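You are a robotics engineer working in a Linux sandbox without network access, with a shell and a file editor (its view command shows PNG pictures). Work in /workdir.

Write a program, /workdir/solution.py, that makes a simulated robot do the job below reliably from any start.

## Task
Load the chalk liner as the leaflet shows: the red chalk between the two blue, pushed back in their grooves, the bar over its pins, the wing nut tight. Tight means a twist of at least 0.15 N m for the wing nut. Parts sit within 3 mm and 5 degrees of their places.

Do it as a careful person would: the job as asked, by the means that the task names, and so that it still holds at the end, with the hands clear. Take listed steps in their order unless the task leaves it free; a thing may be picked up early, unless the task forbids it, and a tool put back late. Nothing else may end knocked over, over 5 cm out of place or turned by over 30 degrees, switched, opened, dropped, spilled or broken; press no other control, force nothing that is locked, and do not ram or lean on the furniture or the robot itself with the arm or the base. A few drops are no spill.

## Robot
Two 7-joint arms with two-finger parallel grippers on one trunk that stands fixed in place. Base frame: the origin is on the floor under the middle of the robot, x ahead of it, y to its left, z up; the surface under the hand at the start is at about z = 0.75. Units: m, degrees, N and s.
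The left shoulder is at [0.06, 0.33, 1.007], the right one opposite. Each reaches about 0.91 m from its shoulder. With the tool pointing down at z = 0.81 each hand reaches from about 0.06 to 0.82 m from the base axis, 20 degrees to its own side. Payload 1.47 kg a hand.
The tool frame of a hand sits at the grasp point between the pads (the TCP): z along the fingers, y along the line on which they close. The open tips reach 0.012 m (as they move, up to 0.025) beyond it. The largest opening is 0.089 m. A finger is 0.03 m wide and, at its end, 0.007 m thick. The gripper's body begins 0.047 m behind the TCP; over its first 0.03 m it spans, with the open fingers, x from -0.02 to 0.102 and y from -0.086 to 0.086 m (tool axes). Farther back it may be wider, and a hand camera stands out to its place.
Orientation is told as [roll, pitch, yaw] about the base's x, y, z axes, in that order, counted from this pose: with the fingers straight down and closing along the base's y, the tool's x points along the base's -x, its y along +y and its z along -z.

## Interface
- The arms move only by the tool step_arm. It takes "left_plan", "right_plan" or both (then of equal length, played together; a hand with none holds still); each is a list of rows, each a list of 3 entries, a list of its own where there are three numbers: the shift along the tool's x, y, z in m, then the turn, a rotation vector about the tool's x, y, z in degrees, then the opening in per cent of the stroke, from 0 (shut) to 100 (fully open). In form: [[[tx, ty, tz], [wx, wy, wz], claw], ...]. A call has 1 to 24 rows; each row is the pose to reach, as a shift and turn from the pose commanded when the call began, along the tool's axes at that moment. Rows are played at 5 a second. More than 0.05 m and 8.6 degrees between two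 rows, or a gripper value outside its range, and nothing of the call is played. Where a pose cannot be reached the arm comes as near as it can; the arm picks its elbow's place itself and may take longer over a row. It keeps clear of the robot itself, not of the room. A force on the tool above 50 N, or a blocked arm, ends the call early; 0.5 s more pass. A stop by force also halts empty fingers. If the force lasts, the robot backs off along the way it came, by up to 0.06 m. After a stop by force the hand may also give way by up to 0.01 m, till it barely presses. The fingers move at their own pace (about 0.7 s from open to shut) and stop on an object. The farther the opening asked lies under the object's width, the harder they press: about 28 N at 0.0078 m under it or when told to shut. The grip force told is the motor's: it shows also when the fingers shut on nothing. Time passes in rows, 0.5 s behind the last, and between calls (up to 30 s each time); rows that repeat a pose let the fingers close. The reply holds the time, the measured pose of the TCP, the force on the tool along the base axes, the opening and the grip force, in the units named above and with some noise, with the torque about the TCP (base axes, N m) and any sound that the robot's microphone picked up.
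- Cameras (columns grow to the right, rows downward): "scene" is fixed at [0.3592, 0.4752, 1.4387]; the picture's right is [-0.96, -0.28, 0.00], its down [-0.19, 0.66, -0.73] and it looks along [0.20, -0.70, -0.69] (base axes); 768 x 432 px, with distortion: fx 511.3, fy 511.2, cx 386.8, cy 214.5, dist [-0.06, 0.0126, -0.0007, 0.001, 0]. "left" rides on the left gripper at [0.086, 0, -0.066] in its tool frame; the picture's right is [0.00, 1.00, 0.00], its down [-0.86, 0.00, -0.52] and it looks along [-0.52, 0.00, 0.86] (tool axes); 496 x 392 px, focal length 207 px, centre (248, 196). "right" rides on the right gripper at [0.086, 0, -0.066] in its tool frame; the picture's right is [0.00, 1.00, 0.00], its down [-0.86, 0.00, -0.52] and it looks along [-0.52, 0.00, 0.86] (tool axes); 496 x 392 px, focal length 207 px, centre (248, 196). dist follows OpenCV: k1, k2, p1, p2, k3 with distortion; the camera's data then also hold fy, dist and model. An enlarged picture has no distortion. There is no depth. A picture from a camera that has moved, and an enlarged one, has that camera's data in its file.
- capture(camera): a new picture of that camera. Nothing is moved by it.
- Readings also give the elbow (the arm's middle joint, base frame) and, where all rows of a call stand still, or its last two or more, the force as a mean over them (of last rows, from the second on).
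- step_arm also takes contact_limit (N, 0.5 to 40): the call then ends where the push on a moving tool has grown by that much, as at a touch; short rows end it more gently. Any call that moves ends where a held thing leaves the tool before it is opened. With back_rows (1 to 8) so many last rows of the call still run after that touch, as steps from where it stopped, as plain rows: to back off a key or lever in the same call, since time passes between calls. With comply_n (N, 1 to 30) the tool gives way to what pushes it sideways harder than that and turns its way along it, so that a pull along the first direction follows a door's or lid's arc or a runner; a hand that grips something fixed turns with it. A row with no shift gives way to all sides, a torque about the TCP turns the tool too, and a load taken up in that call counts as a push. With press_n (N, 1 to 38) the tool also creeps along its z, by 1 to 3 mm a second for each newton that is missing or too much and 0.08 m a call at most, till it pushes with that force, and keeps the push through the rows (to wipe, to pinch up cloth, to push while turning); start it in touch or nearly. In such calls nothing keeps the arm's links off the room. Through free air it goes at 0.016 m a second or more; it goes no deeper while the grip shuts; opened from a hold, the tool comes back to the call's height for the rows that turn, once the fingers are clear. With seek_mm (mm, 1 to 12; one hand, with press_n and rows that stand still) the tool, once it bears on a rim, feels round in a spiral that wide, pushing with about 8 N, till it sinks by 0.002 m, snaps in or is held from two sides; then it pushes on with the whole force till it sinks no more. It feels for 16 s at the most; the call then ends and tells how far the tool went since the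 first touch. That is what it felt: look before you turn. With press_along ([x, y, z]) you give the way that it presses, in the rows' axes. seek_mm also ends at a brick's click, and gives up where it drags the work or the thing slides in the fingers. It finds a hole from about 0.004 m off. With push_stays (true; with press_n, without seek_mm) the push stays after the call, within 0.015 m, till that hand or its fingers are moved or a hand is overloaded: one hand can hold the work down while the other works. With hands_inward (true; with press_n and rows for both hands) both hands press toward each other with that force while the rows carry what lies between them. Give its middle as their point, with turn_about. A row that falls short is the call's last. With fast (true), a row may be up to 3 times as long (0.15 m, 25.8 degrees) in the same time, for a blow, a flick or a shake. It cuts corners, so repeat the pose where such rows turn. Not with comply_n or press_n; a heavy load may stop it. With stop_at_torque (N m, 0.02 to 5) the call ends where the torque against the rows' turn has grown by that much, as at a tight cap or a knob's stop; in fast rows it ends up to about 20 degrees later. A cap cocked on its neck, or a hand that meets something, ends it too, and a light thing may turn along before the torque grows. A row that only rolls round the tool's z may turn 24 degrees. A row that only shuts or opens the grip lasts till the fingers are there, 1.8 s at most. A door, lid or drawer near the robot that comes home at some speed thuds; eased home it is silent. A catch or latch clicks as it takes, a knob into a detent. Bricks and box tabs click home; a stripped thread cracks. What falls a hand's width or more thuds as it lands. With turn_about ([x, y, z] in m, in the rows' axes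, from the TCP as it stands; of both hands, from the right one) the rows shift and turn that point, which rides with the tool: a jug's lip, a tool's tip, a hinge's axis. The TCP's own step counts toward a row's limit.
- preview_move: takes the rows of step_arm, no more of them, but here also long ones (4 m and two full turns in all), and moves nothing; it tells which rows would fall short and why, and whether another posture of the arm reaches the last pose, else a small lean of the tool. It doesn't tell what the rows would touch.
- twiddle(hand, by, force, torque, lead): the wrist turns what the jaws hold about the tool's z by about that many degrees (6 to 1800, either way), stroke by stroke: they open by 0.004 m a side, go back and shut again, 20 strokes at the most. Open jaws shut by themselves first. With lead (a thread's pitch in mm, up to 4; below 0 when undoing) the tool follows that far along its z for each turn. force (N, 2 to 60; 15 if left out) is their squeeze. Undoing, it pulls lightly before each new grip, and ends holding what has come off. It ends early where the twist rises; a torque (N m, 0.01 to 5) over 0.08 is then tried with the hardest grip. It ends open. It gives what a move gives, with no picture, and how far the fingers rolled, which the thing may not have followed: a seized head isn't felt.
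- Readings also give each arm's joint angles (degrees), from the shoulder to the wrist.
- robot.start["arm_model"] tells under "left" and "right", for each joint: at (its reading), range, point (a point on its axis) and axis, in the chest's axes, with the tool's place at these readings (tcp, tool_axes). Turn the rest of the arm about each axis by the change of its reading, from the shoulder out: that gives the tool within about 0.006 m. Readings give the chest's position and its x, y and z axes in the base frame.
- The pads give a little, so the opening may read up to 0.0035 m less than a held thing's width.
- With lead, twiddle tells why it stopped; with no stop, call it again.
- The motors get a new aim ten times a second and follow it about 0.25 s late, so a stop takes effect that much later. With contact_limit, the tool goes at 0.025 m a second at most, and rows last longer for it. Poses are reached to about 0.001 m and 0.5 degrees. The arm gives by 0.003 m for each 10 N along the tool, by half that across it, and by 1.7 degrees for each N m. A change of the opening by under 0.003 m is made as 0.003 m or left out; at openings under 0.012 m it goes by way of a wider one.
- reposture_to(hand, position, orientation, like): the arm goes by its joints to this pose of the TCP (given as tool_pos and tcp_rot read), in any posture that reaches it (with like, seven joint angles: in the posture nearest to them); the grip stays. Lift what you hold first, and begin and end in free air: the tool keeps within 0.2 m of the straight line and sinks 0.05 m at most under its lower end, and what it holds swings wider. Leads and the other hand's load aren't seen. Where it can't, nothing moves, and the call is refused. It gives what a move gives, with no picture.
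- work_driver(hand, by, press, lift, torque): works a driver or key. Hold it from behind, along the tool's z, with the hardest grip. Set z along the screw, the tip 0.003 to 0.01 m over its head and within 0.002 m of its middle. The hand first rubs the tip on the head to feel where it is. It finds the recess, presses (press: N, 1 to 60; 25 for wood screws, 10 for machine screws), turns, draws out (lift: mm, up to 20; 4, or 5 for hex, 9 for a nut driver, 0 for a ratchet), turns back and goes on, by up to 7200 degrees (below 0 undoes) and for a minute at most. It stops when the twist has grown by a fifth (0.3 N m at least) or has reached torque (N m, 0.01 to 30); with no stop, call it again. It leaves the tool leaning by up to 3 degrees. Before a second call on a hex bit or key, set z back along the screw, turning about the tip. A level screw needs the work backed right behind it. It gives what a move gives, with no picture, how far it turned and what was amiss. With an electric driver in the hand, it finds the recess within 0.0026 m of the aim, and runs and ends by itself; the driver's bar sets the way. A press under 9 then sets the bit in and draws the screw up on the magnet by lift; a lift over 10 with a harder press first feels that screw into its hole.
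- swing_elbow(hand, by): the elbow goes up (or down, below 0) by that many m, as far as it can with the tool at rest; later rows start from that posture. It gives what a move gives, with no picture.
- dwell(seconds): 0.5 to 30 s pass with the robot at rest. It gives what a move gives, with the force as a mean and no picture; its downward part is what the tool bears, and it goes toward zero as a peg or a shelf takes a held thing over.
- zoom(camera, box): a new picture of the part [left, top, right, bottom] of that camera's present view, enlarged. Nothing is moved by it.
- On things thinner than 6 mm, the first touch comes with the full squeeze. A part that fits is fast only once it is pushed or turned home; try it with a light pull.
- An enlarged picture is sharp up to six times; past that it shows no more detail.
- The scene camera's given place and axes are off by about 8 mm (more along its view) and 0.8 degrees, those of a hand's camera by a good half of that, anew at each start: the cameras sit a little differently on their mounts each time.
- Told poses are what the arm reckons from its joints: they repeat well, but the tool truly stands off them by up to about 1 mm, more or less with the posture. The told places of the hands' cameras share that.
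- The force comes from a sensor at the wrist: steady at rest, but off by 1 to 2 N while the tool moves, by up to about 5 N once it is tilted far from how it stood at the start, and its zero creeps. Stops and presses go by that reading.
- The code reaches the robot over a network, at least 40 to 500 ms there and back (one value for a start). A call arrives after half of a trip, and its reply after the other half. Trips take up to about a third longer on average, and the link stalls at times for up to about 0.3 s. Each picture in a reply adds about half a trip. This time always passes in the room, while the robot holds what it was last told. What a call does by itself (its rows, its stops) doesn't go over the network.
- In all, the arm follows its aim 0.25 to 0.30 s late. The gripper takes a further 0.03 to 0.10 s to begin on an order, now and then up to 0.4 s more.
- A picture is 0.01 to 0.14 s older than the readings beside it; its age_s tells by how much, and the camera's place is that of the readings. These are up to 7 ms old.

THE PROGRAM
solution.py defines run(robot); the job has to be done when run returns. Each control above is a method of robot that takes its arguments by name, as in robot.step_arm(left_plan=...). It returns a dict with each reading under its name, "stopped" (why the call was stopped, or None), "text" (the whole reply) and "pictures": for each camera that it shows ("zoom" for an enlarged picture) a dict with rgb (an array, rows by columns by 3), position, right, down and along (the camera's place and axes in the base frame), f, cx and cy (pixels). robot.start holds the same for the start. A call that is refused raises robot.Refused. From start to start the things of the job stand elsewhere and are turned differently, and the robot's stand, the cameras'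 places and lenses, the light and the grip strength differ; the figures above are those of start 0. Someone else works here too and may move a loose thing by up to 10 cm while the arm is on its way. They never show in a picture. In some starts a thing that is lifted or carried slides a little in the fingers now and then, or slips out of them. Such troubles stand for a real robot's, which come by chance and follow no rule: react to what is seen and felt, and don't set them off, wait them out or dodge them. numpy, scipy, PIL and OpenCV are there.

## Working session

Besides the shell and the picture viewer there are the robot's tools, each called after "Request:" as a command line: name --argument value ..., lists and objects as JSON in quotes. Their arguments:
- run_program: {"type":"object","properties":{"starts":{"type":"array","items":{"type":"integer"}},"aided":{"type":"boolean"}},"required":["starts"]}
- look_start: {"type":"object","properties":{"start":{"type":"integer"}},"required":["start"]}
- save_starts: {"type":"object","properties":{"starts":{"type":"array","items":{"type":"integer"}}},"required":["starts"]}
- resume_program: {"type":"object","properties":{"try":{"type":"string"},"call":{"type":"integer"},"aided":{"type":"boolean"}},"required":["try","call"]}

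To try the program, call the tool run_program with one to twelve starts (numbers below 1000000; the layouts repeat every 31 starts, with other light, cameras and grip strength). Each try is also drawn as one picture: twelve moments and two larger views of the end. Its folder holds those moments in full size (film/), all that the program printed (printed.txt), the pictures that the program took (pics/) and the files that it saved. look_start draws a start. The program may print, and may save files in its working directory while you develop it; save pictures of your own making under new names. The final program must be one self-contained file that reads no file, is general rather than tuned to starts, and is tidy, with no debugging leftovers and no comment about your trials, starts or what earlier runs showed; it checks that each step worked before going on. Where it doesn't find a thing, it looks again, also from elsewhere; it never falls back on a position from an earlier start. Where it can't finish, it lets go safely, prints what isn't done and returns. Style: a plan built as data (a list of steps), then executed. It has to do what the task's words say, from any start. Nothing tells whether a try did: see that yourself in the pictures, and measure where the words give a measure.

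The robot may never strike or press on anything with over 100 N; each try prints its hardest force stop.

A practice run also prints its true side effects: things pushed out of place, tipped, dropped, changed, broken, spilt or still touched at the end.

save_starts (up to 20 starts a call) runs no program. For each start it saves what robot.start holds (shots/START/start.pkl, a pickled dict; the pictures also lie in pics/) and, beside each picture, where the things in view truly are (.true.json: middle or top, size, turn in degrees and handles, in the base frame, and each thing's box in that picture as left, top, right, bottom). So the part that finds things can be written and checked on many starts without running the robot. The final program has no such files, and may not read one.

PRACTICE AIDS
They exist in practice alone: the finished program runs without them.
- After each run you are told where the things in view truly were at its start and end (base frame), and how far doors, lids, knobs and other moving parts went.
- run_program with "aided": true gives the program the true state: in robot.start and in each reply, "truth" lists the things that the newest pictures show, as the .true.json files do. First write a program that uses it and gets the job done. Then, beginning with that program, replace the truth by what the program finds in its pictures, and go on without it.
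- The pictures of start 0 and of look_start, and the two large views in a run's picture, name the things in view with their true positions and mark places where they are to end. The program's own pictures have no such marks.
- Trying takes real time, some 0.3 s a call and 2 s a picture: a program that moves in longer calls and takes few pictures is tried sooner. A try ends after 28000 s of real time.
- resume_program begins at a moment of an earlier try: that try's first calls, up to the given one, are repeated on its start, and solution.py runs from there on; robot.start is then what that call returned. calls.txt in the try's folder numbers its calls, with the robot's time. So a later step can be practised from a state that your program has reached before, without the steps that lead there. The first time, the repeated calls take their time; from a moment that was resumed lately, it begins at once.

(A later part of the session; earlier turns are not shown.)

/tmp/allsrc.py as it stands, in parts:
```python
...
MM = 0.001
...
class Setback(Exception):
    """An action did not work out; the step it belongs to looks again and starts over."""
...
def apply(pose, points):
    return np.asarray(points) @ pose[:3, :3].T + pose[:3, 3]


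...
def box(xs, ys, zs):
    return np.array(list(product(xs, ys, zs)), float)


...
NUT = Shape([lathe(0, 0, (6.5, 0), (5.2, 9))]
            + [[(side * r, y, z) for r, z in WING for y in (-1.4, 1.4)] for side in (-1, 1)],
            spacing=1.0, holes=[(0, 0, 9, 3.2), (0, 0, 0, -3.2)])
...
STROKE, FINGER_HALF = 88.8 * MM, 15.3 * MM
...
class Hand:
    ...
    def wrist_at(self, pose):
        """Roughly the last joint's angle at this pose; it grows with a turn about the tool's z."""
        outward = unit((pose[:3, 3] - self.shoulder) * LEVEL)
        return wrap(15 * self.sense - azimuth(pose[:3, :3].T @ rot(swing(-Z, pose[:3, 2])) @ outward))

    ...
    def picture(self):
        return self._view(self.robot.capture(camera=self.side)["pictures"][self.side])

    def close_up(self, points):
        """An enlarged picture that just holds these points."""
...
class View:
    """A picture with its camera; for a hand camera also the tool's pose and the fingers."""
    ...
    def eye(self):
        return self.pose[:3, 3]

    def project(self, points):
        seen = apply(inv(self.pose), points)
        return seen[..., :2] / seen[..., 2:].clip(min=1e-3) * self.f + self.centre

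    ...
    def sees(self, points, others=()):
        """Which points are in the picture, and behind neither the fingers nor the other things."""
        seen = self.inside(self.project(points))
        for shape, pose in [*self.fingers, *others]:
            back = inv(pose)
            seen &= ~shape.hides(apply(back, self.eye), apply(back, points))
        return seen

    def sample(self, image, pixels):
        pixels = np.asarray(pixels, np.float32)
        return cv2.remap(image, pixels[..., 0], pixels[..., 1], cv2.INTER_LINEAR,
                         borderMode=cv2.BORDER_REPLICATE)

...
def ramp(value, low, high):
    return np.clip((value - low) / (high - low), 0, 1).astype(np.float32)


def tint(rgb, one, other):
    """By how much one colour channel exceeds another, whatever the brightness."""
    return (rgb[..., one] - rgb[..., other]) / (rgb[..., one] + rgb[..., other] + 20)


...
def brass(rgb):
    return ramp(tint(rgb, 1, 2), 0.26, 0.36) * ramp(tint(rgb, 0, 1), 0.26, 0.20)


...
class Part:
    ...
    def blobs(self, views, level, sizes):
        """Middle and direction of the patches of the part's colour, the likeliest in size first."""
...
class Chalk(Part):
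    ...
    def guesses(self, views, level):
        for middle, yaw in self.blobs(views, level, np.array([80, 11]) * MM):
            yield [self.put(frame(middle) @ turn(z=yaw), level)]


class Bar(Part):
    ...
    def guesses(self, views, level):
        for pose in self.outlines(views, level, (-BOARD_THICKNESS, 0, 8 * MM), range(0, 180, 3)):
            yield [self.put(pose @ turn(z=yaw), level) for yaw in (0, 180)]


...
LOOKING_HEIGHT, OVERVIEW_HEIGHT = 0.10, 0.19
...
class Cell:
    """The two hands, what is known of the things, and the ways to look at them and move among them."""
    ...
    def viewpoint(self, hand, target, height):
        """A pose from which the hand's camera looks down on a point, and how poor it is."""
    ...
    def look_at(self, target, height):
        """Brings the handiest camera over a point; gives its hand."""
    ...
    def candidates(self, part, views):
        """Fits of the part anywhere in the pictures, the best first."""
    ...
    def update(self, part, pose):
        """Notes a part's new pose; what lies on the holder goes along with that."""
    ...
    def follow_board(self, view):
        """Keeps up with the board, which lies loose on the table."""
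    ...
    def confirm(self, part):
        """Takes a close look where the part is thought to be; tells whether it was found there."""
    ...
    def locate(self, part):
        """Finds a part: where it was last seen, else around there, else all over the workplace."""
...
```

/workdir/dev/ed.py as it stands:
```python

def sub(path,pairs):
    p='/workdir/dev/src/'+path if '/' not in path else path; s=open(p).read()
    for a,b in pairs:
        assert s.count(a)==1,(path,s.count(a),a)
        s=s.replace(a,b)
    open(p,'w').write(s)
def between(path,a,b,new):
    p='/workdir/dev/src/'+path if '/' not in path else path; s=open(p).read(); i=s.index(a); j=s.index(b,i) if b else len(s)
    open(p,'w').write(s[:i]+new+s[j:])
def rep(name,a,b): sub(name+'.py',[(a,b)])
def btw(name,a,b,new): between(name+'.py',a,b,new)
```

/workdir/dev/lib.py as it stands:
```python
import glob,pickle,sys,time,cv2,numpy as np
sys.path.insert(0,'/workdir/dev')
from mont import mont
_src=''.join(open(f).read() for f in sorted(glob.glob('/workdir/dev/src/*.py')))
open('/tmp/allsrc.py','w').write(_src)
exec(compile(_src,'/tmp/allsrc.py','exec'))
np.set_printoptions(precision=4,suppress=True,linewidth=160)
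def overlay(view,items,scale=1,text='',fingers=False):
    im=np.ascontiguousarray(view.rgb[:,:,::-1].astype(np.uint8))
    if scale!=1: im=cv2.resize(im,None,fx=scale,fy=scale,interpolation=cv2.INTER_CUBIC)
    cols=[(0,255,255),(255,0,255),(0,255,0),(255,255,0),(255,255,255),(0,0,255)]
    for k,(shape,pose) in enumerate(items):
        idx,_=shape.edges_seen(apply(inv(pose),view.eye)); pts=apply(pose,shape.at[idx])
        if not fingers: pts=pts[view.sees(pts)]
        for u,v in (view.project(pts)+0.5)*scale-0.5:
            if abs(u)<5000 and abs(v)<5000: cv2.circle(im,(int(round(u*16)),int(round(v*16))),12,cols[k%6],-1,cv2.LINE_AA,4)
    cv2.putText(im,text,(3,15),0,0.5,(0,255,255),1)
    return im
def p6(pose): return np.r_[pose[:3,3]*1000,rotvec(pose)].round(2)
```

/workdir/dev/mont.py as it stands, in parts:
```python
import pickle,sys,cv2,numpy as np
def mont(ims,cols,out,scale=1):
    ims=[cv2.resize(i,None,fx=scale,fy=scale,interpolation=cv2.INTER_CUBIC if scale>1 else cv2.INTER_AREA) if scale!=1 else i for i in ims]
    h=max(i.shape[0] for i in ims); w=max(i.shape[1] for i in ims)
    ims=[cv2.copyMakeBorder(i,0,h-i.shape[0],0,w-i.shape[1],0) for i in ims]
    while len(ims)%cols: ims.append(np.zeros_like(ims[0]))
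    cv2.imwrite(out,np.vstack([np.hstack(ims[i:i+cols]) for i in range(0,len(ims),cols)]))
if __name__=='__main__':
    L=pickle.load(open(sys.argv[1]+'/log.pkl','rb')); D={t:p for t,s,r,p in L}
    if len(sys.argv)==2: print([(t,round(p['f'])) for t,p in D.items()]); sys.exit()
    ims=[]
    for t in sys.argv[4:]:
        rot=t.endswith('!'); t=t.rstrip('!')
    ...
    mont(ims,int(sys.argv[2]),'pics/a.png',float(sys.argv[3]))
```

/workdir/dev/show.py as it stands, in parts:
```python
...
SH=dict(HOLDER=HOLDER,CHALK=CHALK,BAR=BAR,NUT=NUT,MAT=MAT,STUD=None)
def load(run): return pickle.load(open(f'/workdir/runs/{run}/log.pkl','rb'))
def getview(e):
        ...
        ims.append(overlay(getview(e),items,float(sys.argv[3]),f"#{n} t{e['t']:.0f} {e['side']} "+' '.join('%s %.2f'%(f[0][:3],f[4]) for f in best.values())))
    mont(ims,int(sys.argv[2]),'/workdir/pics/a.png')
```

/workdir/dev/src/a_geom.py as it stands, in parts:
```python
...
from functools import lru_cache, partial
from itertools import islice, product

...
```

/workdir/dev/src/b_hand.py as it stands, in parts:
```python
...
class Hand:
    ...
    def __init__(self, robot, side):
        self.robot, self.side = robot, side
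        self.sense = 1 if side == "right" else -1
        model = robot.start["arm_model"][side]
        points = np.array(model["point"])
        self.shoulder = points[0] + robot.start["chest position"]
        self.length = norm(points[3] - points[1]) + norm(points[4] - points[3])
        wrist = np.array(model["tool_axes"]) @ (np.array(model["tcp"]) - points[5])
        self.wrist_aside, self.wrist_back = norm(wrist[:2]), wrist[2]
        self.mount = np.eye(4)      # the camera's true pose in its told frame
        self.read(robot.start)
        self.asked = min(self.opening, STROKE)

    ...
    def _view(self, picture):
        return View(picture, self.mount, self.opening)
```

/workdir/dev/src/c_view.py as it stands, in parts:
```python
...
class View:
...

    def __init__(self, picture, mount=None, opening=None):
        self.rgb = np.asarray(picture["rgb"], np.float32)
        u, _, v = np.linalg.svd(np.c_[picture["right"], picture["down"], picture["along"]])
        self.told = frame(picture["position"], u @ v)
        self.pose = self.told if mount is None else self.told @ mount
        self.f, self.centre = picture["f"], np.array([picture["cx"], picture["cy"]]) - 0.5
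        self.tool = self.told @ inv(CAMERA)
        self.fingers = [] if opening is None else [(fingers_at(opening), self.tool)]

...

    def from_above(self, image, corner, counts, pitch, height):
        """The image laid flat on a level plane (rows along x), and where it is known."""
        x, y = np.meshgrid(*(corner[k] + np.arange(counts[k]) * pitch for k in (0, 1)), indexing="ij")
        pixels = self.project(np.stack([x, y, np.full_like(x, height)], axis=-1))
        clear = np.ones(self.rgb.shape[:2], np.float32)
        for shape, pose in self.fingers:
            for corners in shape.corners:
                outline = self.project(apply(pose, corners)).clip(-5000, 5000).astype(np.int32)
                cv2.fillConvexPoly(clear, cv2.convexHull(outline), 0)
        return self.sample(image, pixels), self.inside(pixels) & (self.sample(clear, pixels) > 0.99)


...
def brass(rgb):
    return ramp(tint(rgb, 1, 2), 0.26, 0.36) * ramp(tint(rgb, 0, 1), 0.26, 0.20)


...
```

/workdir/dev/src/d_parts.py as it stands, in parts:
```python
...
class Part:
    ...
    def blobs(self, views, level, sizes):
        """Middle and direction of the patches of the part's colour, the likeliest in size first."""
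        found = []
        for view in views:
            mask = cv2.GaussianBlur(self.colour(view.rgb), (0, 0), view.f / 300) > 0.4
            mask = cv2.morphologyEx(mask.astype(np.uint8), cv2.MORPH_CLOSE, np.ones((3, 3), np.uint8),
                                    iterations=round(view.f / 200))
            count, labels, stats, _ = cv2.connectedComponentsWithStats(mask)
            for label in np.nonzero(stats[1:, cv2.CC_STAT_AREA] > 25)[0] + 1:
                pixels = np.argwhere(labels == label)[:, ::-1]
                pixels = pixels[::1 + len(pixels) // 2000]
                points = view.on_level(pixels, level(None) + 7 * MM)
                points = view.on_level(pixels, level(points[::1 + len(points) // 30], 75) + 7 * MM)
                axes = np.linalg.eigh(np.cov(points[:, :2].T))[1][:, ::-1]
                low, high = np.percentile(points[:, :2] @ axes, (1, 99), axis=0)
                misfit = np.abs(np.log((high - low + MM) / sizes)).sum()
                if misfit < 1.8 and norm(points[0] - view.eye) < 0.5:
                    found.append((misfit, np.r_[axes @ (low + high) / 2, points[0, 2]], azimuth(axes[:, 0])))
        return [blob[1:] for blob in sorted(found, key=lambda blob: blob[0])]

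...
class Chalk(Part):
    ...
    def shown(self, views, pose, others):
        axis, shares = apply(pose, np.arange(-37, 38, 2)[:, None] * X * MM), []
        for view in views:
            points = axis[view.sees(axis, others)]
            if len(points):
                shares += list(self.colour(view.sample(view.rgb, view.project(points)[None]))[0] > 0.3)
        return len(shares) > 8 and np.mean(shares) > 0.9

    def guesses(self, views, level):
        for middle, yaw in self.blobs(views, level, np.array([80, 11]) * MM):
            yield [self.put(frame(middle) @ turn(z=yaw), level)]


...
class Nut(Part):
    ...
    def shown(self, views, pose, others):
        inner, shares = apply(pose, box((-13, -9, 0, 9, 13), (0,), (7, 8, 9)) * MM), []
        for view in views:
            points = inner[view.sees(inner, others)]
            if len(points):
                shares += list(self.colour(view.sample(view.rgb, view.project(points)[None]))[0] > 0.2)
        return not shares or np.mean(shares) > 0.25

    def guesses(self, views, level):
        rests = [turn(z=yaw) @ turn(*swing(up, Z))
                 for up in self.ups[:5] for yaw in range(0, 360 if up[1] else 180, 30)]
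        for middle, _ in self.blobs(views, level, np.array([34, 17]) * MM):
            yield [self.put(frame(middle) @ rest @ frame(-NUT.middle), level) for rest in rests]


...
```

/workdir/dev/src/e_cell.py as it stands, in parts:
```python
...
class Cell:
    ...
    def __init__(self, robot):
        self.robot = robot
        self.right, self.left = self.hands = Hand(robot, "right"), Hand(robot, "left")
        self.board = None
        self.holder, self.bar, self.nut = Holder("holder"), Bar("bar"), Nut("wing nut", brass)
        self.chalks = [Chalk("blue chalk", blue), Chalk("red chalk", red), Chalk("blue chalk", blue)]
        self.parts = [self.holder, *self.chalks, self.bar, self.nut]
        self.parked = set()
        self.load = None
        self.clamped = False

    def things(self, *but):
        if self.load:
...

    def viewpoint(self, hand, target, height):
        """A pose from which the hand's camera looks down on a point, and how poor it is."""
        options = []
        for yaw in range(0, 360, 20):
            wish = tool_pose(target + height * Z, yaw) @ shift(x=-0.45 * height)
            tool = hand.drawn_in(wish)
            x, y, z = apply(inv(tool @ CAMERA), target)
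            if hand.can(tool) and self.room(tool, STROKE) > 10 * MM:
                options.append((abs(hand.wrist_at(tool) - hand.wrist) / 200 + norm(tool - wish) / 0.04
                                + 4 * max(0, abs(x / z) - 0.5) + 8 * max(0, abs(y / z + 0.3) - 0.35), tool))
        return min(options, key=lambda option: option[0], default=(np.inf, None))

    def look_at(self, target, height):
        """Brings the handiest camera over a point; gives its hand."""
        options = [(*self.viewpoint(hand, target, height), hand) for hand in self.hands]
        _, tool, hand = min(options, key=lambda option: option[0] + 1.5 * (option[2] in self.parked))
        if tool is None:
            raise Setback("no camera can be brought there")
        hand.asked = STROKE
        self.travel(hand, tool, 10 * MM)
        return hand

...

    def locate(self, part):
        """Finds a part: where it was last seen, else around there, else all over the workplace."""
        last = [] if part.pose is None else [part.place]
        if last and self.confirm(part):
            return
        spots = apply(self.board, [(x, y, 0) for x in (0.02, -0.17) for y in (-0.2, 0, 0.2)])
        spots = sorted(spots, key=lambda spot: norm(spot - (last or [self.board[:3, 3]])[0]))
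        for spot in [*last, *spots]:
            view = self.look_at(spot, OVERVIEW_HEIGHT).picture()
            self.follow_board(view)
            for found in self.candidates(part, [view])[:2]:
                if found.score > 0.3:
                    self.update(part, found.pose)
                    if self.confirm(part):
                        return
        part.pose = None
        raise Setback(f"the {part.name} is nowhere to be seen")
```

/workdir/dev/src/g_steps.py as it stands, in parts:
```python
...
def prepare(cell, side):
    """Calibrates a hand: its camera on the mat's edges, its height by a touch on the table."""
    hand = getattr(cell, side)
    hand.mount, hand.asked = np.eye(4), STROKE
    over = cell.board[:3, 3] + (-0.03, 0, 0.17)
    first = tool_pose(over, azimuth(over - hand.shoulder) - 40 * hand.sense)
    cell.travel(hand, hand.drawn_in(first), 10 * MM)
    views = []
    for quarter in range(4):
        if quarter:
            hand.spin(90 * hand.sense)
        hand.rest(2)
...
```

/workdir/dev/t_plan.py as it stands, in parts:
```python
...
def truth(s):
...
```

View /workdir/pics/b.png

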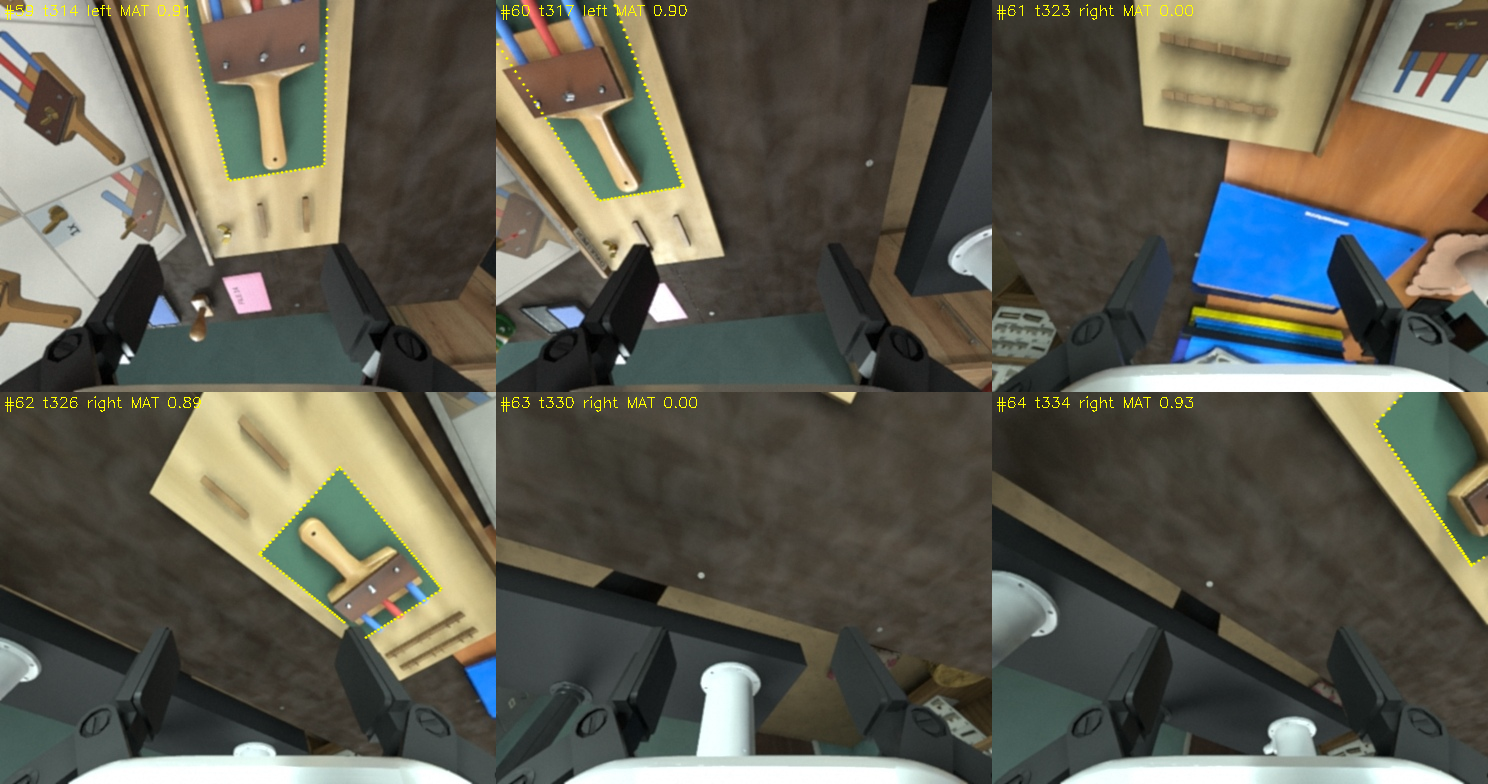

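```bash
cd /workdir; grep -v on_holder runs/033_start4/printed.txt | grep -A14 "== start_nut" | cut -c1-170 | head -12; cat dev/show.py; cat dev/t_find.py; cat > dev/t_m.py <<'E'
from lib import *
ims=[]
for run,n,c in (('033_start17',59,(225,233)),('033_start17',60,(116,248))):
    e=pickle.load(open(f'/workdir/runs/{run}/log.pkl','rb'))[n]; rgb=cv2.imdecode(e['pic']['jpg'],1).astype(np.float32)
    cr=rgb[c[1]-25:c[1]+25,c[0]-25:c[0]+25]
    for im in (cr[:,:,::-1],np.repeat(brass(cr)[...,None]*255,3,2),np.repeat((tint(cr,1,2)[...,None]*500).clip(0,255),3,2)):
        ims.append(cv2.resize(im.astype(np.uint8),None,fx=7,fy=7,interpolation=cv2.INTER_NEAREST))
    print(tint(cr,1,2)[::3,::3].round(2))
cv2.imwrite('/workdir/pics/a.png',np.vstack([np.hstack(ims[:3]),np.hstack(ims[3:])]))
E
cd dev; python3 t_m.py | head -20
```

```text
[ 237.7] == start_nut ()
[ 239.8]   confirm wing nut #43 False best 0.64 689.4 264.5 768.9 73.4 -62.5 -62.3
[ 249.3]   confirm wing nut #45 False best 0.65 689.3 261.8 768.9 83.5 -54.1 -75.0
[ 266.5]   reposture left [-19.6, -9.7, -3.5, 120.4, -0.8, 69.3, -112.7] -> [-112.2, 48.5, 112.3, 117.3, -43.7, 86.9, -77.6]
  setback: the wing nut is nowhere to be seen
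[ 278.2] == make_safe ()
[ 278.2] == ready_holder ()
[ 280.4]   confirm holder #52 True best 0.77 575.5 77.6 763.4 -0.1 0.2 -0.3
[ 281.8]   see holder #53 score 0.78 n 460 moved [-0.3 -0.3  0.1] at 575.2 77.3 763.6 -0.1 0.3 -0.3
[ 281.8]   see bar #53 True score 0.78 n 244 moved [ 0.   0.2 -0.1] at 575.4 55.2 787.7 -0.0 0.4 -0.7
done: the holder found and clear
[ 281.8] == seat_chalk (2,)
# show.py RUN cols scale n n n ... : logged pictures with the best fit of each shape drawn in
import sys; sys.path.insert(0,'/workdir/dev')
from lib import *
SH=dict(HOLDER=HOLDER,CHALK=CHALK,BAR=BAR,NUT=NUT,MAT=MAT,STUD=None)
def load(run): return pickle.load(open(f'/workdir/runs/{run}/log.pkl','rb'))
def getview(e):
    pic=dict(e['pic']); pic['rgb']=cv2.imdecode(pic['jpg'],1); return View(pic,e['mount'],e['w'])
if __name__=='__main__':
    L=load(sys.argv[1]); ims=[]
    for a in sys.argv[4:]:
        raw=a.endswith('r'); n=int(a.rstrip('r')); e=L[n]; best={}
        for f in e['fits']:
            key=f[0] if f[0]!='CHALK' else ('CHALK',tuple((f[1][:2,3]*50).round()))
            if key not in best or f[4]>best[key][4]: best[key]=f
        items=[] if raw else [(SH[f[0]],f[3]) for f in best.values()]
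        ims.append(overlay(getview(e),items,float(sys.argv[3]),f"#{n} t{e['t']:.0f} {e['side']} "+' '.join('%s %.2f'%(f[0][:3],f[4]) for f in best.values())))
    mont(ims,int(sys.argv[2]),'/workdir/pics/a.png')
import sys; sys.path.insert(0,'dev')
from lib import *
class R: pass
for s in (0,14,21):
    L,T,b=pickle.load(open(f'runs/014_start{s}/log.pkl','rb'))
    r=R(); r.start=pickle.load(open(f'shots/{s}/start.pkl','rb')); cell=Cell(r)
    for side in ('right','left'):
        vs=[View(p,None,r['w']) for t,sd,r,p in L if sd==side and t.startswith('cal')][:4]
        mount,cell.board,err=calibrate(vs,find_mat(vs[:2],0.763).pose)
        for p in cell.parts: p.pose=None
        for part in cell.parts:
            t0=time.time(); c=cell.candidates(part,vs)
            if c: part.pose=c[0].pose
            print(s,side,part.name,[round(f.score,2) for f in c],(apply(inv(cell.board),part.place)*1000).round(1) if c else None,rotvec(part.pose).round() if c else '',round(time.time()-t0,1))
[[0.13 0.13 0.12 0.11 0.11 0.11 0.11 0.11 0.11 0.11 0.11 0.1  0.1  0.11 0.11 0.11 0.11]
 [0.12 0.13 0.12 0.11 0.11 0.11 0.11 0.11 0.11 0.11 0.11 0.11 0.11 0.11 0.11 0.11 0.11]
 [0.11 0.13 0.12 0.11 0.1  0.1  0.11 0.11 0.11 0.11 0.11 0.11 0.12 0.12 0.13 0.12 0.11]
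 [0.11 0.12 0.12 0.11 0.1  0.11 0.11 0.11 0.11 0.11 0.11 0.11 0.12 0.12 0.13 0.12 0.11]
 [0.1  0.11 0.12 0.11 0.1  0.1  0.11 0.1  0.1  0.11 0.11 0.12 0.12 0.12 0.12 0.11 0.11]
 [0.1  0.1  0.11 0.11 0.1  0.1  0.1  0.12 0.13 0.14 0.13 0.12 0.11 0.11 0.11 0.11 0.11]
 [0.07 0.1  0.11 0.1  0.11 0.12 0.22 0.27 0.26 0.15 0.13 0.14 0.1  0.12 0.11 0.11 0.11]
 [0.07 0.1  0.1  0.12 0.1  0.1  0.11 0.18 0.25 0.28 0.18 0.13 0.1  0.11 0.11 0.11 0.1 ]
 [0.05 0.08 0.1  0.13 0.12 0.09 0.09 0.11 0.21 0.36 0.18 0.09 0.1  0.1  0.11 0.11 0.1 ]
 [0.05 0.08 0.09 0.12 0.13 0.11 0.09 0.1  0.09 0.08 0.11 0.09 0.09 0.1  0.11 0.1  0.11]
 [0.06 0.06 0.11 0.13 0.13 0.12 0.1  0.11 0.19 0.21 0.14 0.08 0.08 0.09 0.1  0.11 0.1 ]
 [0.04 0.05 0.09 0.11 0.13 0.11 0.1  0.14 0.24 0.21 0.13 0.09 0.08 0.1  0.1  0.1  0.1 ]
 [0.05 0.05 0.06 0.1  0.12 0.11 0.09 0.11 0.14 0.12 0.1  0.08 0.09 0.1  0.1  0.1  0.1 ]
 [0.06 0.03 0.04 0.09 0.1  0.11 0.09 0.09 0.08 0.09 0.09 0.1  0.1  0.1  0.1  0.1  0.1 ]
 [0.03 0.03 0.03 0.08 0.08 0.1  0.09 0.08 0.08 0.09 0.1  0.1  0.1  0.1  0.11 0.11 0.11]
 [0.03 0.04 0.03 0.05 0.08 0.08 0.08 0.08 0.08 0.09 0.09 0.09 0.08 0.09 0.08 0.09 0.1 ]
 [0.05 0.05 0.03 0.03 0.1  0.06 0.06 0.07 0.07 0.09 0.09 0.1  0.11 0.1  0.08 0.07 0.08]]
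[[ 0.12  0.12  0.12  0.12  0.12  0.12  0.12  0.11  0.11  0.11  0.11  0.11  0.11  0.11  0.1   0.11  0.08]
 [ 0.13  0.12  0.12  0.11  0.12  0.11  0.11  0.11  0.11  0.11  0.11  0.11  0.11  0.1   0.1   0.09  0.07]
 [ 0.12  0.11  0.12  0.12  0.12  0.12  0.12  0.11  0.11  0.11  0.11  0.12  0.11  0.11  0.11  0.09  0.08]
```

View /workdir/pics/a.png

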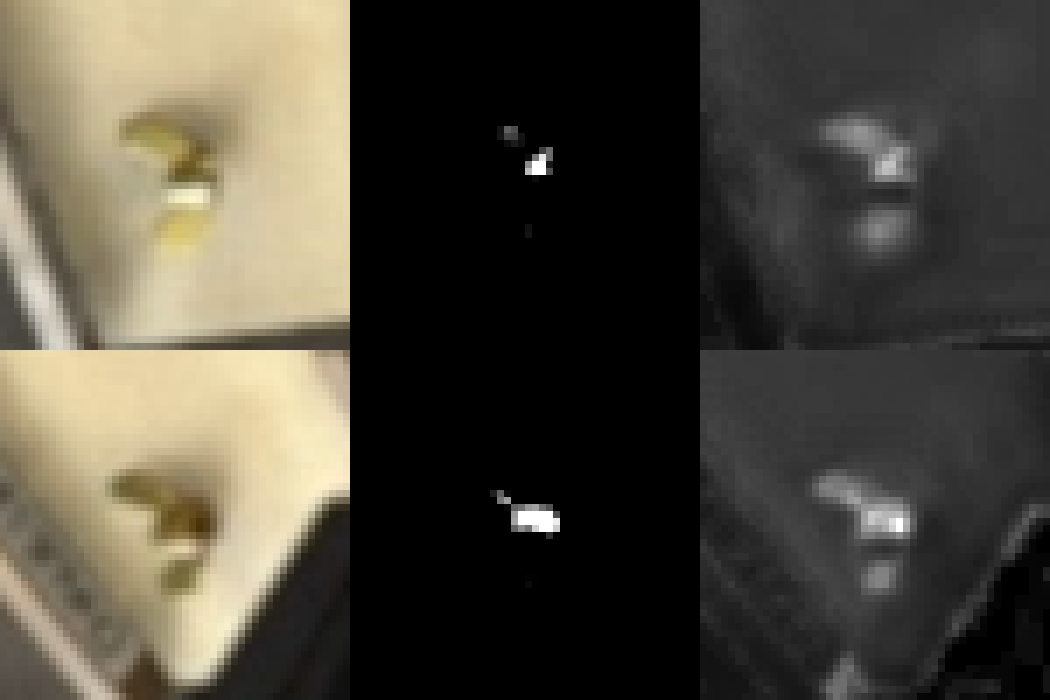

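```bash
cd /workdir/dev; cat > t_col.py <<'E'
from show import *
import os
rows=[]
runs=sorted(glob.glob('/workdir/runs/0[2-3]*_start*/log.pkl'))
for f in runs:
    run=f.split('/')[-2]
    try: L=load(run)
    except Exception: continue
    for side in ('left','right'):
        B=[];N=[];H=[];Mt=[];T=[]
        for e in L:
            if e['side']!=side or e['board'] is None or 'jpg' not in e['pic']: continue
            nf=[x for x in e['fits'] if x[0]=='NUT' and x[4]>0.55]
            wide=e['pic']['f']<220
            if not nf and not (wide and len(B)<4): continue
            v=getview(e)
            def samp(p):
                p=p[v.sees(p)]; return v.sample(v.rgb,v.project(p)[None])[0] if len(p) else np.zeros((0,3))
            if wide and len(B)<4:
                B.append(samp(apply(e['board'],box((-80,85,100),np.arange(-150,151,10),(0,))*MM))); Mt.append(samp(apply(e['board'],box((-58,58),np.arange(-110,111,10),(1,))*MM)))
            if nf and len(N)<12:
                p=max(nf,key=lambda x:x[4])[3]; N.append(samp(apply(p,box((-13,-9,0,9,13),(0,),(7,8,9))*MM)))
        if len(B) and len(N):
            B=np.vstack(B);N=np.vstack(N);Mt=np.vstack(Mt)
            print(run,side[0],'board',np.median(B,0).round(),'gb',np.percentile(tint(B,1,2),(50,95)).round(2),'rg %.2f'%np.median(tint(B,0,1)),'mat gb %.2f gr %.2f'%(np.median(tint(Mt,1,2)),np.median(tint(Mt,1,0))),'| nut gb',np.percentile(tint(N,1,2),(10,25,50,75)).round(2),'rg',np.percentile(tint(N,0,1),(25,75,95)).round(2))
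E
python3 t_col.py
```

```text
020_start0 l board [190. 166. 120.] gb [0.15 0.17] rg 0.07 mat gb 0.08 gr 0.14 | nut gb [0.08 0.33 0.37 0.42] rg [0.07 0.13 0.18]
020_start0 r board [207. 170. 119.] gb [0.17 0.19] rg 0.09 mat gb 0.10 gr 0.11 | nut gb [0.34 0.37 0.38 0.43] rg [0.11 0.18 0.25]
020_start27 l board [209. 180. 126.] gb [0.16 0.19] rg 0.07 mat gb 0.13 gr 0.03 | nut gb [0.2  0.34 0.37 0.39] rg [0.06 0.1  0.12]
020_start27 r board [253. 237. 175.] gb [0.14 0.17] rg 0.03 mat gb 0.08 gr 0.16 | nut gb [0.34 0.35 0.36 0.36] rg [0.08 0.09 0.09]
021_start27 l board [214. 185. 131.] gb [0.16 0.19] rg 0.07 mat gb 0.10 gr 0.13 | nut gb [0.35 0.36 0.36 0.37] rg [0.09 0.1  0.1 ]
021_start28 l board [182. 157. 115.] gb [0.15 0.17] rg 0.07 mat gb 0.08 gr 0.13 | nut gb [0.31 0.34 0.35 0.35] rg [0.1  0.11 0.11]
026_start21 l board [187. 170. 128.] gb [0.13 0.15] rg 0.05 mat gb 0.08 gr 0.12 | nut gb [0.21 0.31 0.41 0.5 ] rg [0.1  0.16 0.19]
026_start21 r board [191. 161. 116.] gb [0.15 0.17] rg 0.08 mat gb 0.09 gr 0.12 | nut gb [0.32 0.33 0.35 0.41] rg [0.08 0.17 0.2 ]
026_start27 l board [213. 184. 129.] gb [0.16 0.19] rg 0.07 mat gb 0.13 gr 0.03 | nut gb [0.33 0.35 0.37 0.4 ] rg [0.09 0.11 0.13]
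026_start27 r board [253. 233. 173.] gb [0.14 0.17] rg 0.04 mat gb 0.09 gr 0.16 | nut gb [0.   0.32 0.34 0.36] rg [0.02 0.07 0.16]
026_start6 l board [204. 177. 130.] gb [0.14 0.16] rg 0.07 mat gb 0.08 gr 0.14 | nut gb [0.27 0.33 0.34 0.36] rg [0.06 0.09 0.16]
026_start6 r board [172. 151. 110.] gb [0.14 0.17] rg 0.06 mat gb 0.08 gr 0.13 | nut gb [0.02 0.3  0.33 0.36] rg [0.05 0.09 0.17]
026_start9 l board [223. 192. 137.] gb [0.16 0.17] rg 0.07 mat gb 0.13 gr 0.07 | nut gb [0.26 0.32 0.35 0.38] rg [0.06 0.1  0.17]
026_start9 r board [184. 159. 112.] gb [0.16 0.18] rg 0.07 mat gb 0.10 gr 0.11 | nut gb [0.34 0.34 0.35 0.36] rg [0.06 0.07 0.08]
030_start14 l board [205. 170. 114.] gb [0.18 0.2 ] rg 0.09 mat gb 0.12 gr 0.11 | nut gb [0.35 0.37 0.38 0.39] rg [0.11 0.12 0.13]
030_start18 l board [216. 176. 126.] gb [0.16 0.19] rg 0.09 mat gb 0.11 gr 0.04 | nut gb [0.12 0.32 0.37 0.4 ] rg [0.1  0.15 0.2 ]
030_start22 l board [181. 159. 111.] gb [0.16 0.19] rg 0.06 mat gb 0.13 gr 0.04 | nut gb [0.28 0.33 0.35 0.37] rg [0.07 0.1  0.15]
030_start28 l board [183. 159. 116.] gb [0.15 0.17] rg 0.07 mat gb 0.08 gr 0.13 | nut gb [0.31 0.34 0.35 0.36] rg [0.1  0.11 0.11]
030_start28 r board [219. 189. 140.] gb [0.14 0.17] rg 0.07 mat gb 0.07 gr 0.12 | nut gb [0.29 0.32 0.34 0.36] rg [0.07 0.1  0.17]
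033_start1 l board [157. 143. 107.] gb [0.13 0.15] rg 0.05 mat gb 0.07 gr 0.16 | nut gb [0.3  0.31 0.33 0.35] rg [0.06 0.08 0.1 ]
033_start1 r board [217. 194. 147.] gb [0.13 0.15] rg 0.06 mat gb 0.06 gr 0.14 | nut gb [0.12 0.26 0.32 0.35] rg [0.08 0.16 0.22]
033_start14 l board [205. 170. 114.] gb [0.19 0.2 ] rg 0.09 mat gb 0.12 gr 0.11 | nut gb [0.23 0.35 0.38 0.39] rg [0.1  0.12 0.13]
033_start14 r board [198. 163. 111.] gb [0.18 0.2 ] rg 0.09 mat gb 0.11 gr 0.10 | nut gb [0.36 0.37 0.39 0.44] rg [0.08 0.17 0.2 ]
033_start16 l board [252. 213. 149.] gb [0.17 0.2 ] rg 0.08 mat gb 0.14 gr 0.03 | nut gb [0.21 0.34 0.36 0.38] rg [0.1  0.13 0.19]
033_start16 r board [229. 194. 137.] gb [0.16 0.19] rg 0.08 mat gb 0.11 gr 0.12 | nut gb [0.36 0.37 0.38 0.39] rg [0.11 0.12 0.19]
033_start4 l board [182. 157. 113.] gb [0.15 0.17] rg 0.07 mat gb 0.08 gr 0.13 | nut gb [0.1  0.23 0.34 0.36] rg [0.03 0.1  0.12]
033_start9 l board [223. 192. 137.] gb [0.16 0.17] rg 0.07 mat gb 0.13 gr 0.07 | nut gb [0.25 0.33 0.35 0.37] rg [0.08 0.11 0.18]
033_start9 r board [185. 159. 112.] gb [0.16 0.18] rg 0.07 mat gb 0.10 gr 0.11 | nut gb [0.02 0.32 0.36 0.37] rg [0.06 0.1  0.18]
```

```bash
cd /workdir/dev; cat > t_m.py <<'E'
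from show import *
ims=[]
for run,n in (('033_start4',43),('033_start4',45),('033_start4',100),('033_start14',100),('033_start14',3)):
    e=load(run)[n]; cr=cv2.imdecode(e['pic']['jpg'],1).astype(np.float32)
    ims+= [cr[:,:,::-1].astype(np.uint8),np.repeat(brass(cr)[...,None]*255,3,2).astype(np.uint8),cv2.applyColorMap((tint(cr,1,2)*510).clip(0,255).astype(np.uint8),cv2.COLORMAP_JET)]
ims=[cv2.resize(i,(372,294)) for i in ims]
mont(ims,3,'/workdir/pics/a.png')
E
python3 t_m.py
```

```text
(no output)
```

View /workdir/pics/a.png

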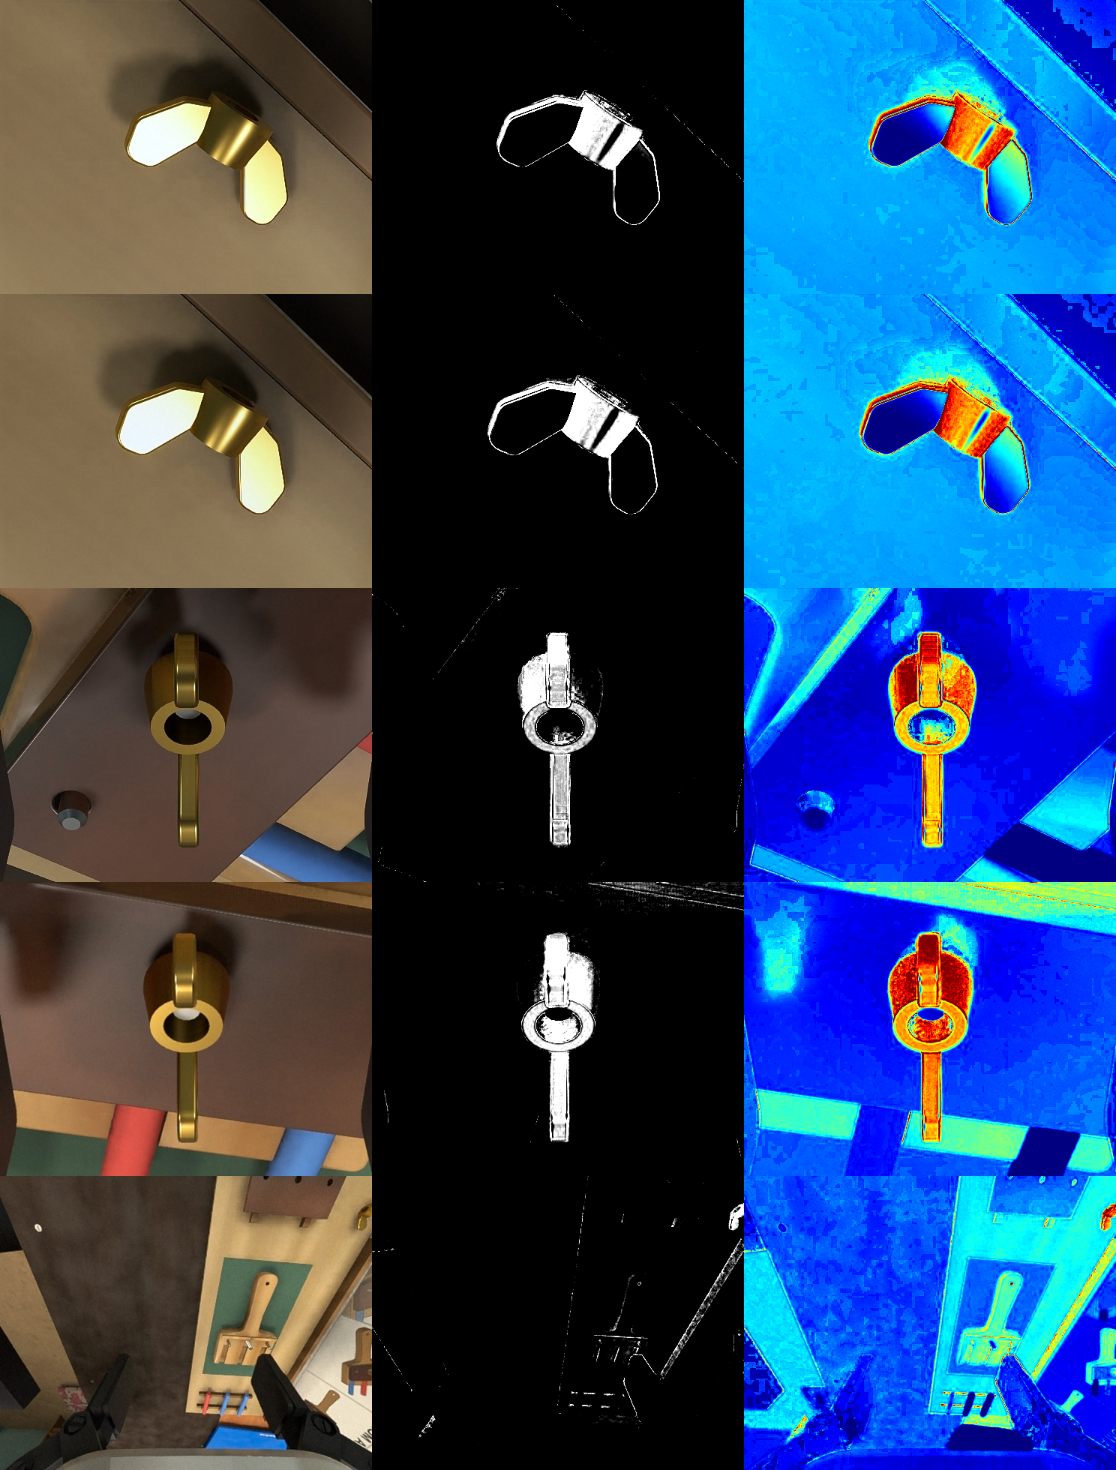

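```bash
cd /workdir; cat > /tmp/e3.py <<'E'
import sys; sys.path.insert(0,'/workdir/dev')
from ed import *
rep('b_hand',"""in its told frame
""","""in its told frame
        self.balance = np.ones(3)   # the factors on its red, green and blue that undo its colour cast
""")
rep('b_hand','return View(picture, self.mount, self.opening)','return View(picture, self.mount, self.opening, self.balance)')
rep('c_view','''mount=None, opening=None):
        self.rgb = np.asarray(picture["rgb"], np.float32)''','''mount=None, opening=None, balance=1.0):
        self.rgb = (picture["rgb"] * balance).astype(np.float32)''')
rep('c_view','ramp(tint(rgb, 1, 2), 0.26, 0.36) * ramp(tint(rgb, 0, 1), 0.26, 0.20)\n','''ramp(tint(rgb, 1, 2), 0.24, 0.33) * ramp(tint(rgb, 0, 1), 0.26, 0.20)


def colour_balance(views, board):
    """Factors on red, green and blue that give the board's bare wood its usual tint."""
    bare = apply(board, box((-80, 80, 100), np.arange(-150, 151, 10), (0,)) * MM)
    rgb = np.vstack([view.colours(bare) for view in views]) + 1
    return np.array([1, 1, np.clip(np.median(rgb[:, 1] / rgb[:, 2]) / 1.41, 0.8, 1.25)])
''')
rep('c_view','''    def from_above(self''','''    def colours(self, points, others=()):
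        """The picture's colours at those of the points that it shows."""
        pixels = self.project(points[self.sees(points, others)])
        return self.sample(self.rgb, pixels[None])[0] if len(pixels) else np.zeros((0, 3))

    def from_above(self''')
btw('d_parts','''        axis, shares = apply(pose, np.arange(-37''','''    def guesses(self, views, level):
        for middle, yaw''','''        axis = apply(pose, np.arange(-37, 38, 2)[:, None] * X * MM)
        rgb = np.vstack([view.colours(axis, others) for view in views])
        return len(rgb) > 8 and np.mean(self.colour(rgb) > 0.3) > 0.9

''')
btw('d_parts','''        inner, shares = apply''','''    def guesses(self, views, level):
        rests''','''        """Only the round hub counts: the flat wings may glare."""
        hub = apply(pose, box((-3.5, 0, 3.5), (-3.5, 0, 3.5), (2, 4.5, 7)) * MM)
        rgb = np.vstack([view.colours(hub, others) for view in views])
        return not len(rgb) or np.mean(self.colour(rgb) > 0.2) > 0.25

''')
rep('d_parts','self.blobs(views, level, np.array([34, 17]) * MM)','self.blobs(views, level, np.array([27, 15]) * MM)')
rep('d_parts','cv2.CC_STAT_AREA] > 25)','cv2.CC_STAT_AREA] > 15)')
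rep('g_steps','hand.mount, hand.asked = np.eye(4), STROKE','hand.mount, hand.balance, hand.asked = np.eye(4), np.ones(3), STROKE')
rep('g_steps','''    for part in cell.parts:
        if part.pose is None:
            found = cell.candidates''','''    hand.balance = colour_balance(views, cell.board)
    for view in views:
        view.rgb *= hand.balance
    for part in cell.parts:
        if part.pose is None:
            found = cell.candidates''')
rep('e_cell','''    def viewpoint(self, hand, target, height):''','''    def viewpoint(self, hand, target, height, wrist):''')
rep('e_cell','abs(hand.wrist_at(tool) - hand.wrist) / 200','abs(hand.wrist_at(tool) - wrist) / 200')
rep('e_cell','''    def look_at(self, target, height):
        """Brings the handiest camera over a point; gives its hand."""
        options = [(*self.viewpoint(hand, target, height), hand) for hand in self.hands]''','''    def look_at(self, target, height, wrist=None):
        """Brings the handiest camera over a point, the wrist near that angle or as it is; gives its hand."""
        options = [(*self.viewpoint(hand, target, height, hand.wrist if wrist is None else wrist), hand)
                   for hand in self.hands]''')
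btw('e_cell','''    def locate(self, part):''',None,'''    def locate(self, part):
        """Finds a part: where it was last seen, else around there, else all over the workplace.

        Each search looks from another side than the one before it.
        """
        last = [] if part.pose is None else [part.place]
        if last and self.confirm(part):
            return
        spots = apply(self.board, box((0.06, -0.07, -0.2), (-0.2, 0, 0.2), (0,)))
        spots = sorted(spots, key=lambda spot: norm(spot - (last or [apply(self.board, 0.1 * X)])[0]))
        wrist = next(self.sides)
        for spot in [*last, *spots]:
            hand = self.look_at(spot, OVERVIEW_HEIGHT, wrist)
            views = [hand.picture()]
            self.follow_board(views[0])
            if part.colour:
                views.append(hand.close_up(spot + box((-0.11, 0.11), (-0.12, 0.12), (0,))))
            for found in self.candidates(part, views)[:2]:
                if found.score > 0.3:
                    self.update(part, found.pose)
                    if self.confirm(part):
                        return
        part.pose = None
        raise Setback(f"the {part.name} is nowhere to be seen")
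''')
rep('e_cell','''        self.clamped = False
''','''        self.clamped = False
        self.sides = cycle((-100, 100, 0))
''')
rep('a_geom','import islice, product','import cycle, islice, product')
E
python3 /tmp/e3.py; cd dev; cat > t_find2.py <<'E'
from show import *
from t_plan import truth
class R: pass
for run in sys.argv[1:]:
    s=int(run.split('start')[1]); L=load(run); r=R(); r.start=pickle.load(open(f'/workdir/shots/{s}/start.pkl','rb')); cell=Cell(r); T=truth(s)
    cell.board=L[12]['board']; out=[]
    for k,side in enumerate(('left','right')):
        es=L[4*k:4*k+4]; mount=[e for e in L if e['side']==side][-1]['mount']
        vs=[getview({**e,'mount':mount}) for e in es]; bal=colour_balance(vs,cell.board)
        for v in vs: v.rgb*=bal
        for p,q in zip(cell.parts,L[12]['parts']): p.pose=q
        t0=time.time(); cell.nut.pose=None; c=cell.candidates(cell.nut,vs)
        out.append('%s bal %.2f %s %.0fs was %s'%(side[0],bal[2],[(round(f.score,2),round(1000*norm(apply(f.pose,NUT.middle)-T['wing nut']['centre']))) for f in c],time.time()-t0,L[12]['parts'][-1] is not None))
        if s==17 and k==0:
            for n in (59,60):
                v=getview(L[n]); v.rgb*=bal; print(n,[(round(f.score,2),round(1000*norm(apply(f.pose,NUT.middle)-T['wing nut']['centre']))) for f in cell.candidates(cell.nut,[v])])
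        if s==4 and k==0:
            for n in (43,45):
                v=getview(L[n]); v.rgb*=bal; print(n,[(round(f.score,2),round(1000*norm(apply(f.pose,NUT.middle)-T['wing nut']['centre']))) for f in cell.candidates(cell.nut,[v])])
    print(run,' | '.join(out),flush=True)
E
timeout 550 python3 t_find2.py 033_start17 033_start4 033_start1 033_start16 033_start9 033_start14 030_start18 030_start22 030_start28 026_start21 026_start6 026_start27
```

```text
59 [(0.33, 7)]
60 [(0.45, 3), (0.3, 210), (0.19, 147)]
033_start17 l bal 0.95 [(0.24, 223), (0.13, 143), (0.0, 254), (0.0, 250), (0.0, 213)] 38s was False | r bal 0.96 [(0.35, 2), (0.32, 2), (0.15, 212), (0.0, 240), (0.0, 126)] 36s was False
43 [(0.64, 2)]
45 [(0.64, 2)]
033_start4 l bal 0.98 [(0.27, 72), (0.23, 219), (0.18, 419), (0.0, 228), (0.0, 241)] 33s was True | r bal 1.03 [(0.47, 1), (0.47, 1), (0.27, 76), (0.27, 187), (0.26, 166)] 33s was True
033_start1 l bal 0.94 [(0.29, 4), (0.19, 223), (0.0, 189), (0.0, 267), (0.0, 230)] 37s was True | r bal 0.93 [(0.5, 2), (0.5, 2), (0.24, 242), (0.22, 142), (0.0, 71)] 33s was True
033_start16 l bal 1.00 [(0.29, 246), (0.2, 243), (0.19, 271), (0.14, 439), (0.13, 356)] 33s was False | r bal 1.00 [(0.43, 1), (0.43, 1), (0.3, 247), (0.28, 330), (0.27, 308)] 34s was False
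033_start9 l bal 1.00 [(0.43, 1), (0.31, 89), (0.29, 393), (0.22, 432), (0.13, 266)] 30s was False | r bal 1.00 [(0.4, 9), (0.33, 9), (0.28, 283), (0.25, 218), (0.0, 85)] 32s was False
033_start14 l bal 1.06 [(0.54, 1), (0.54, 1), (0.54, 1), (0.33, 423), (0.17, 219)] 33s was True | r bal 1.05 [(0.46, 1), (0.46, 1), (0.25, 75), (0.15, 358), (0.15, 316)] 35s was True
030_start18 l bal 0.98 [(0.4, 6), (0.27, 123), (0.27, 286), (0.26, 256), (0.23, 273)] 36s was True | r bal 0.98 [(0.4, 2), (0.29, 259), (0.26, 65), (0.24, 270), (0.12, 106)] 33s was True
```

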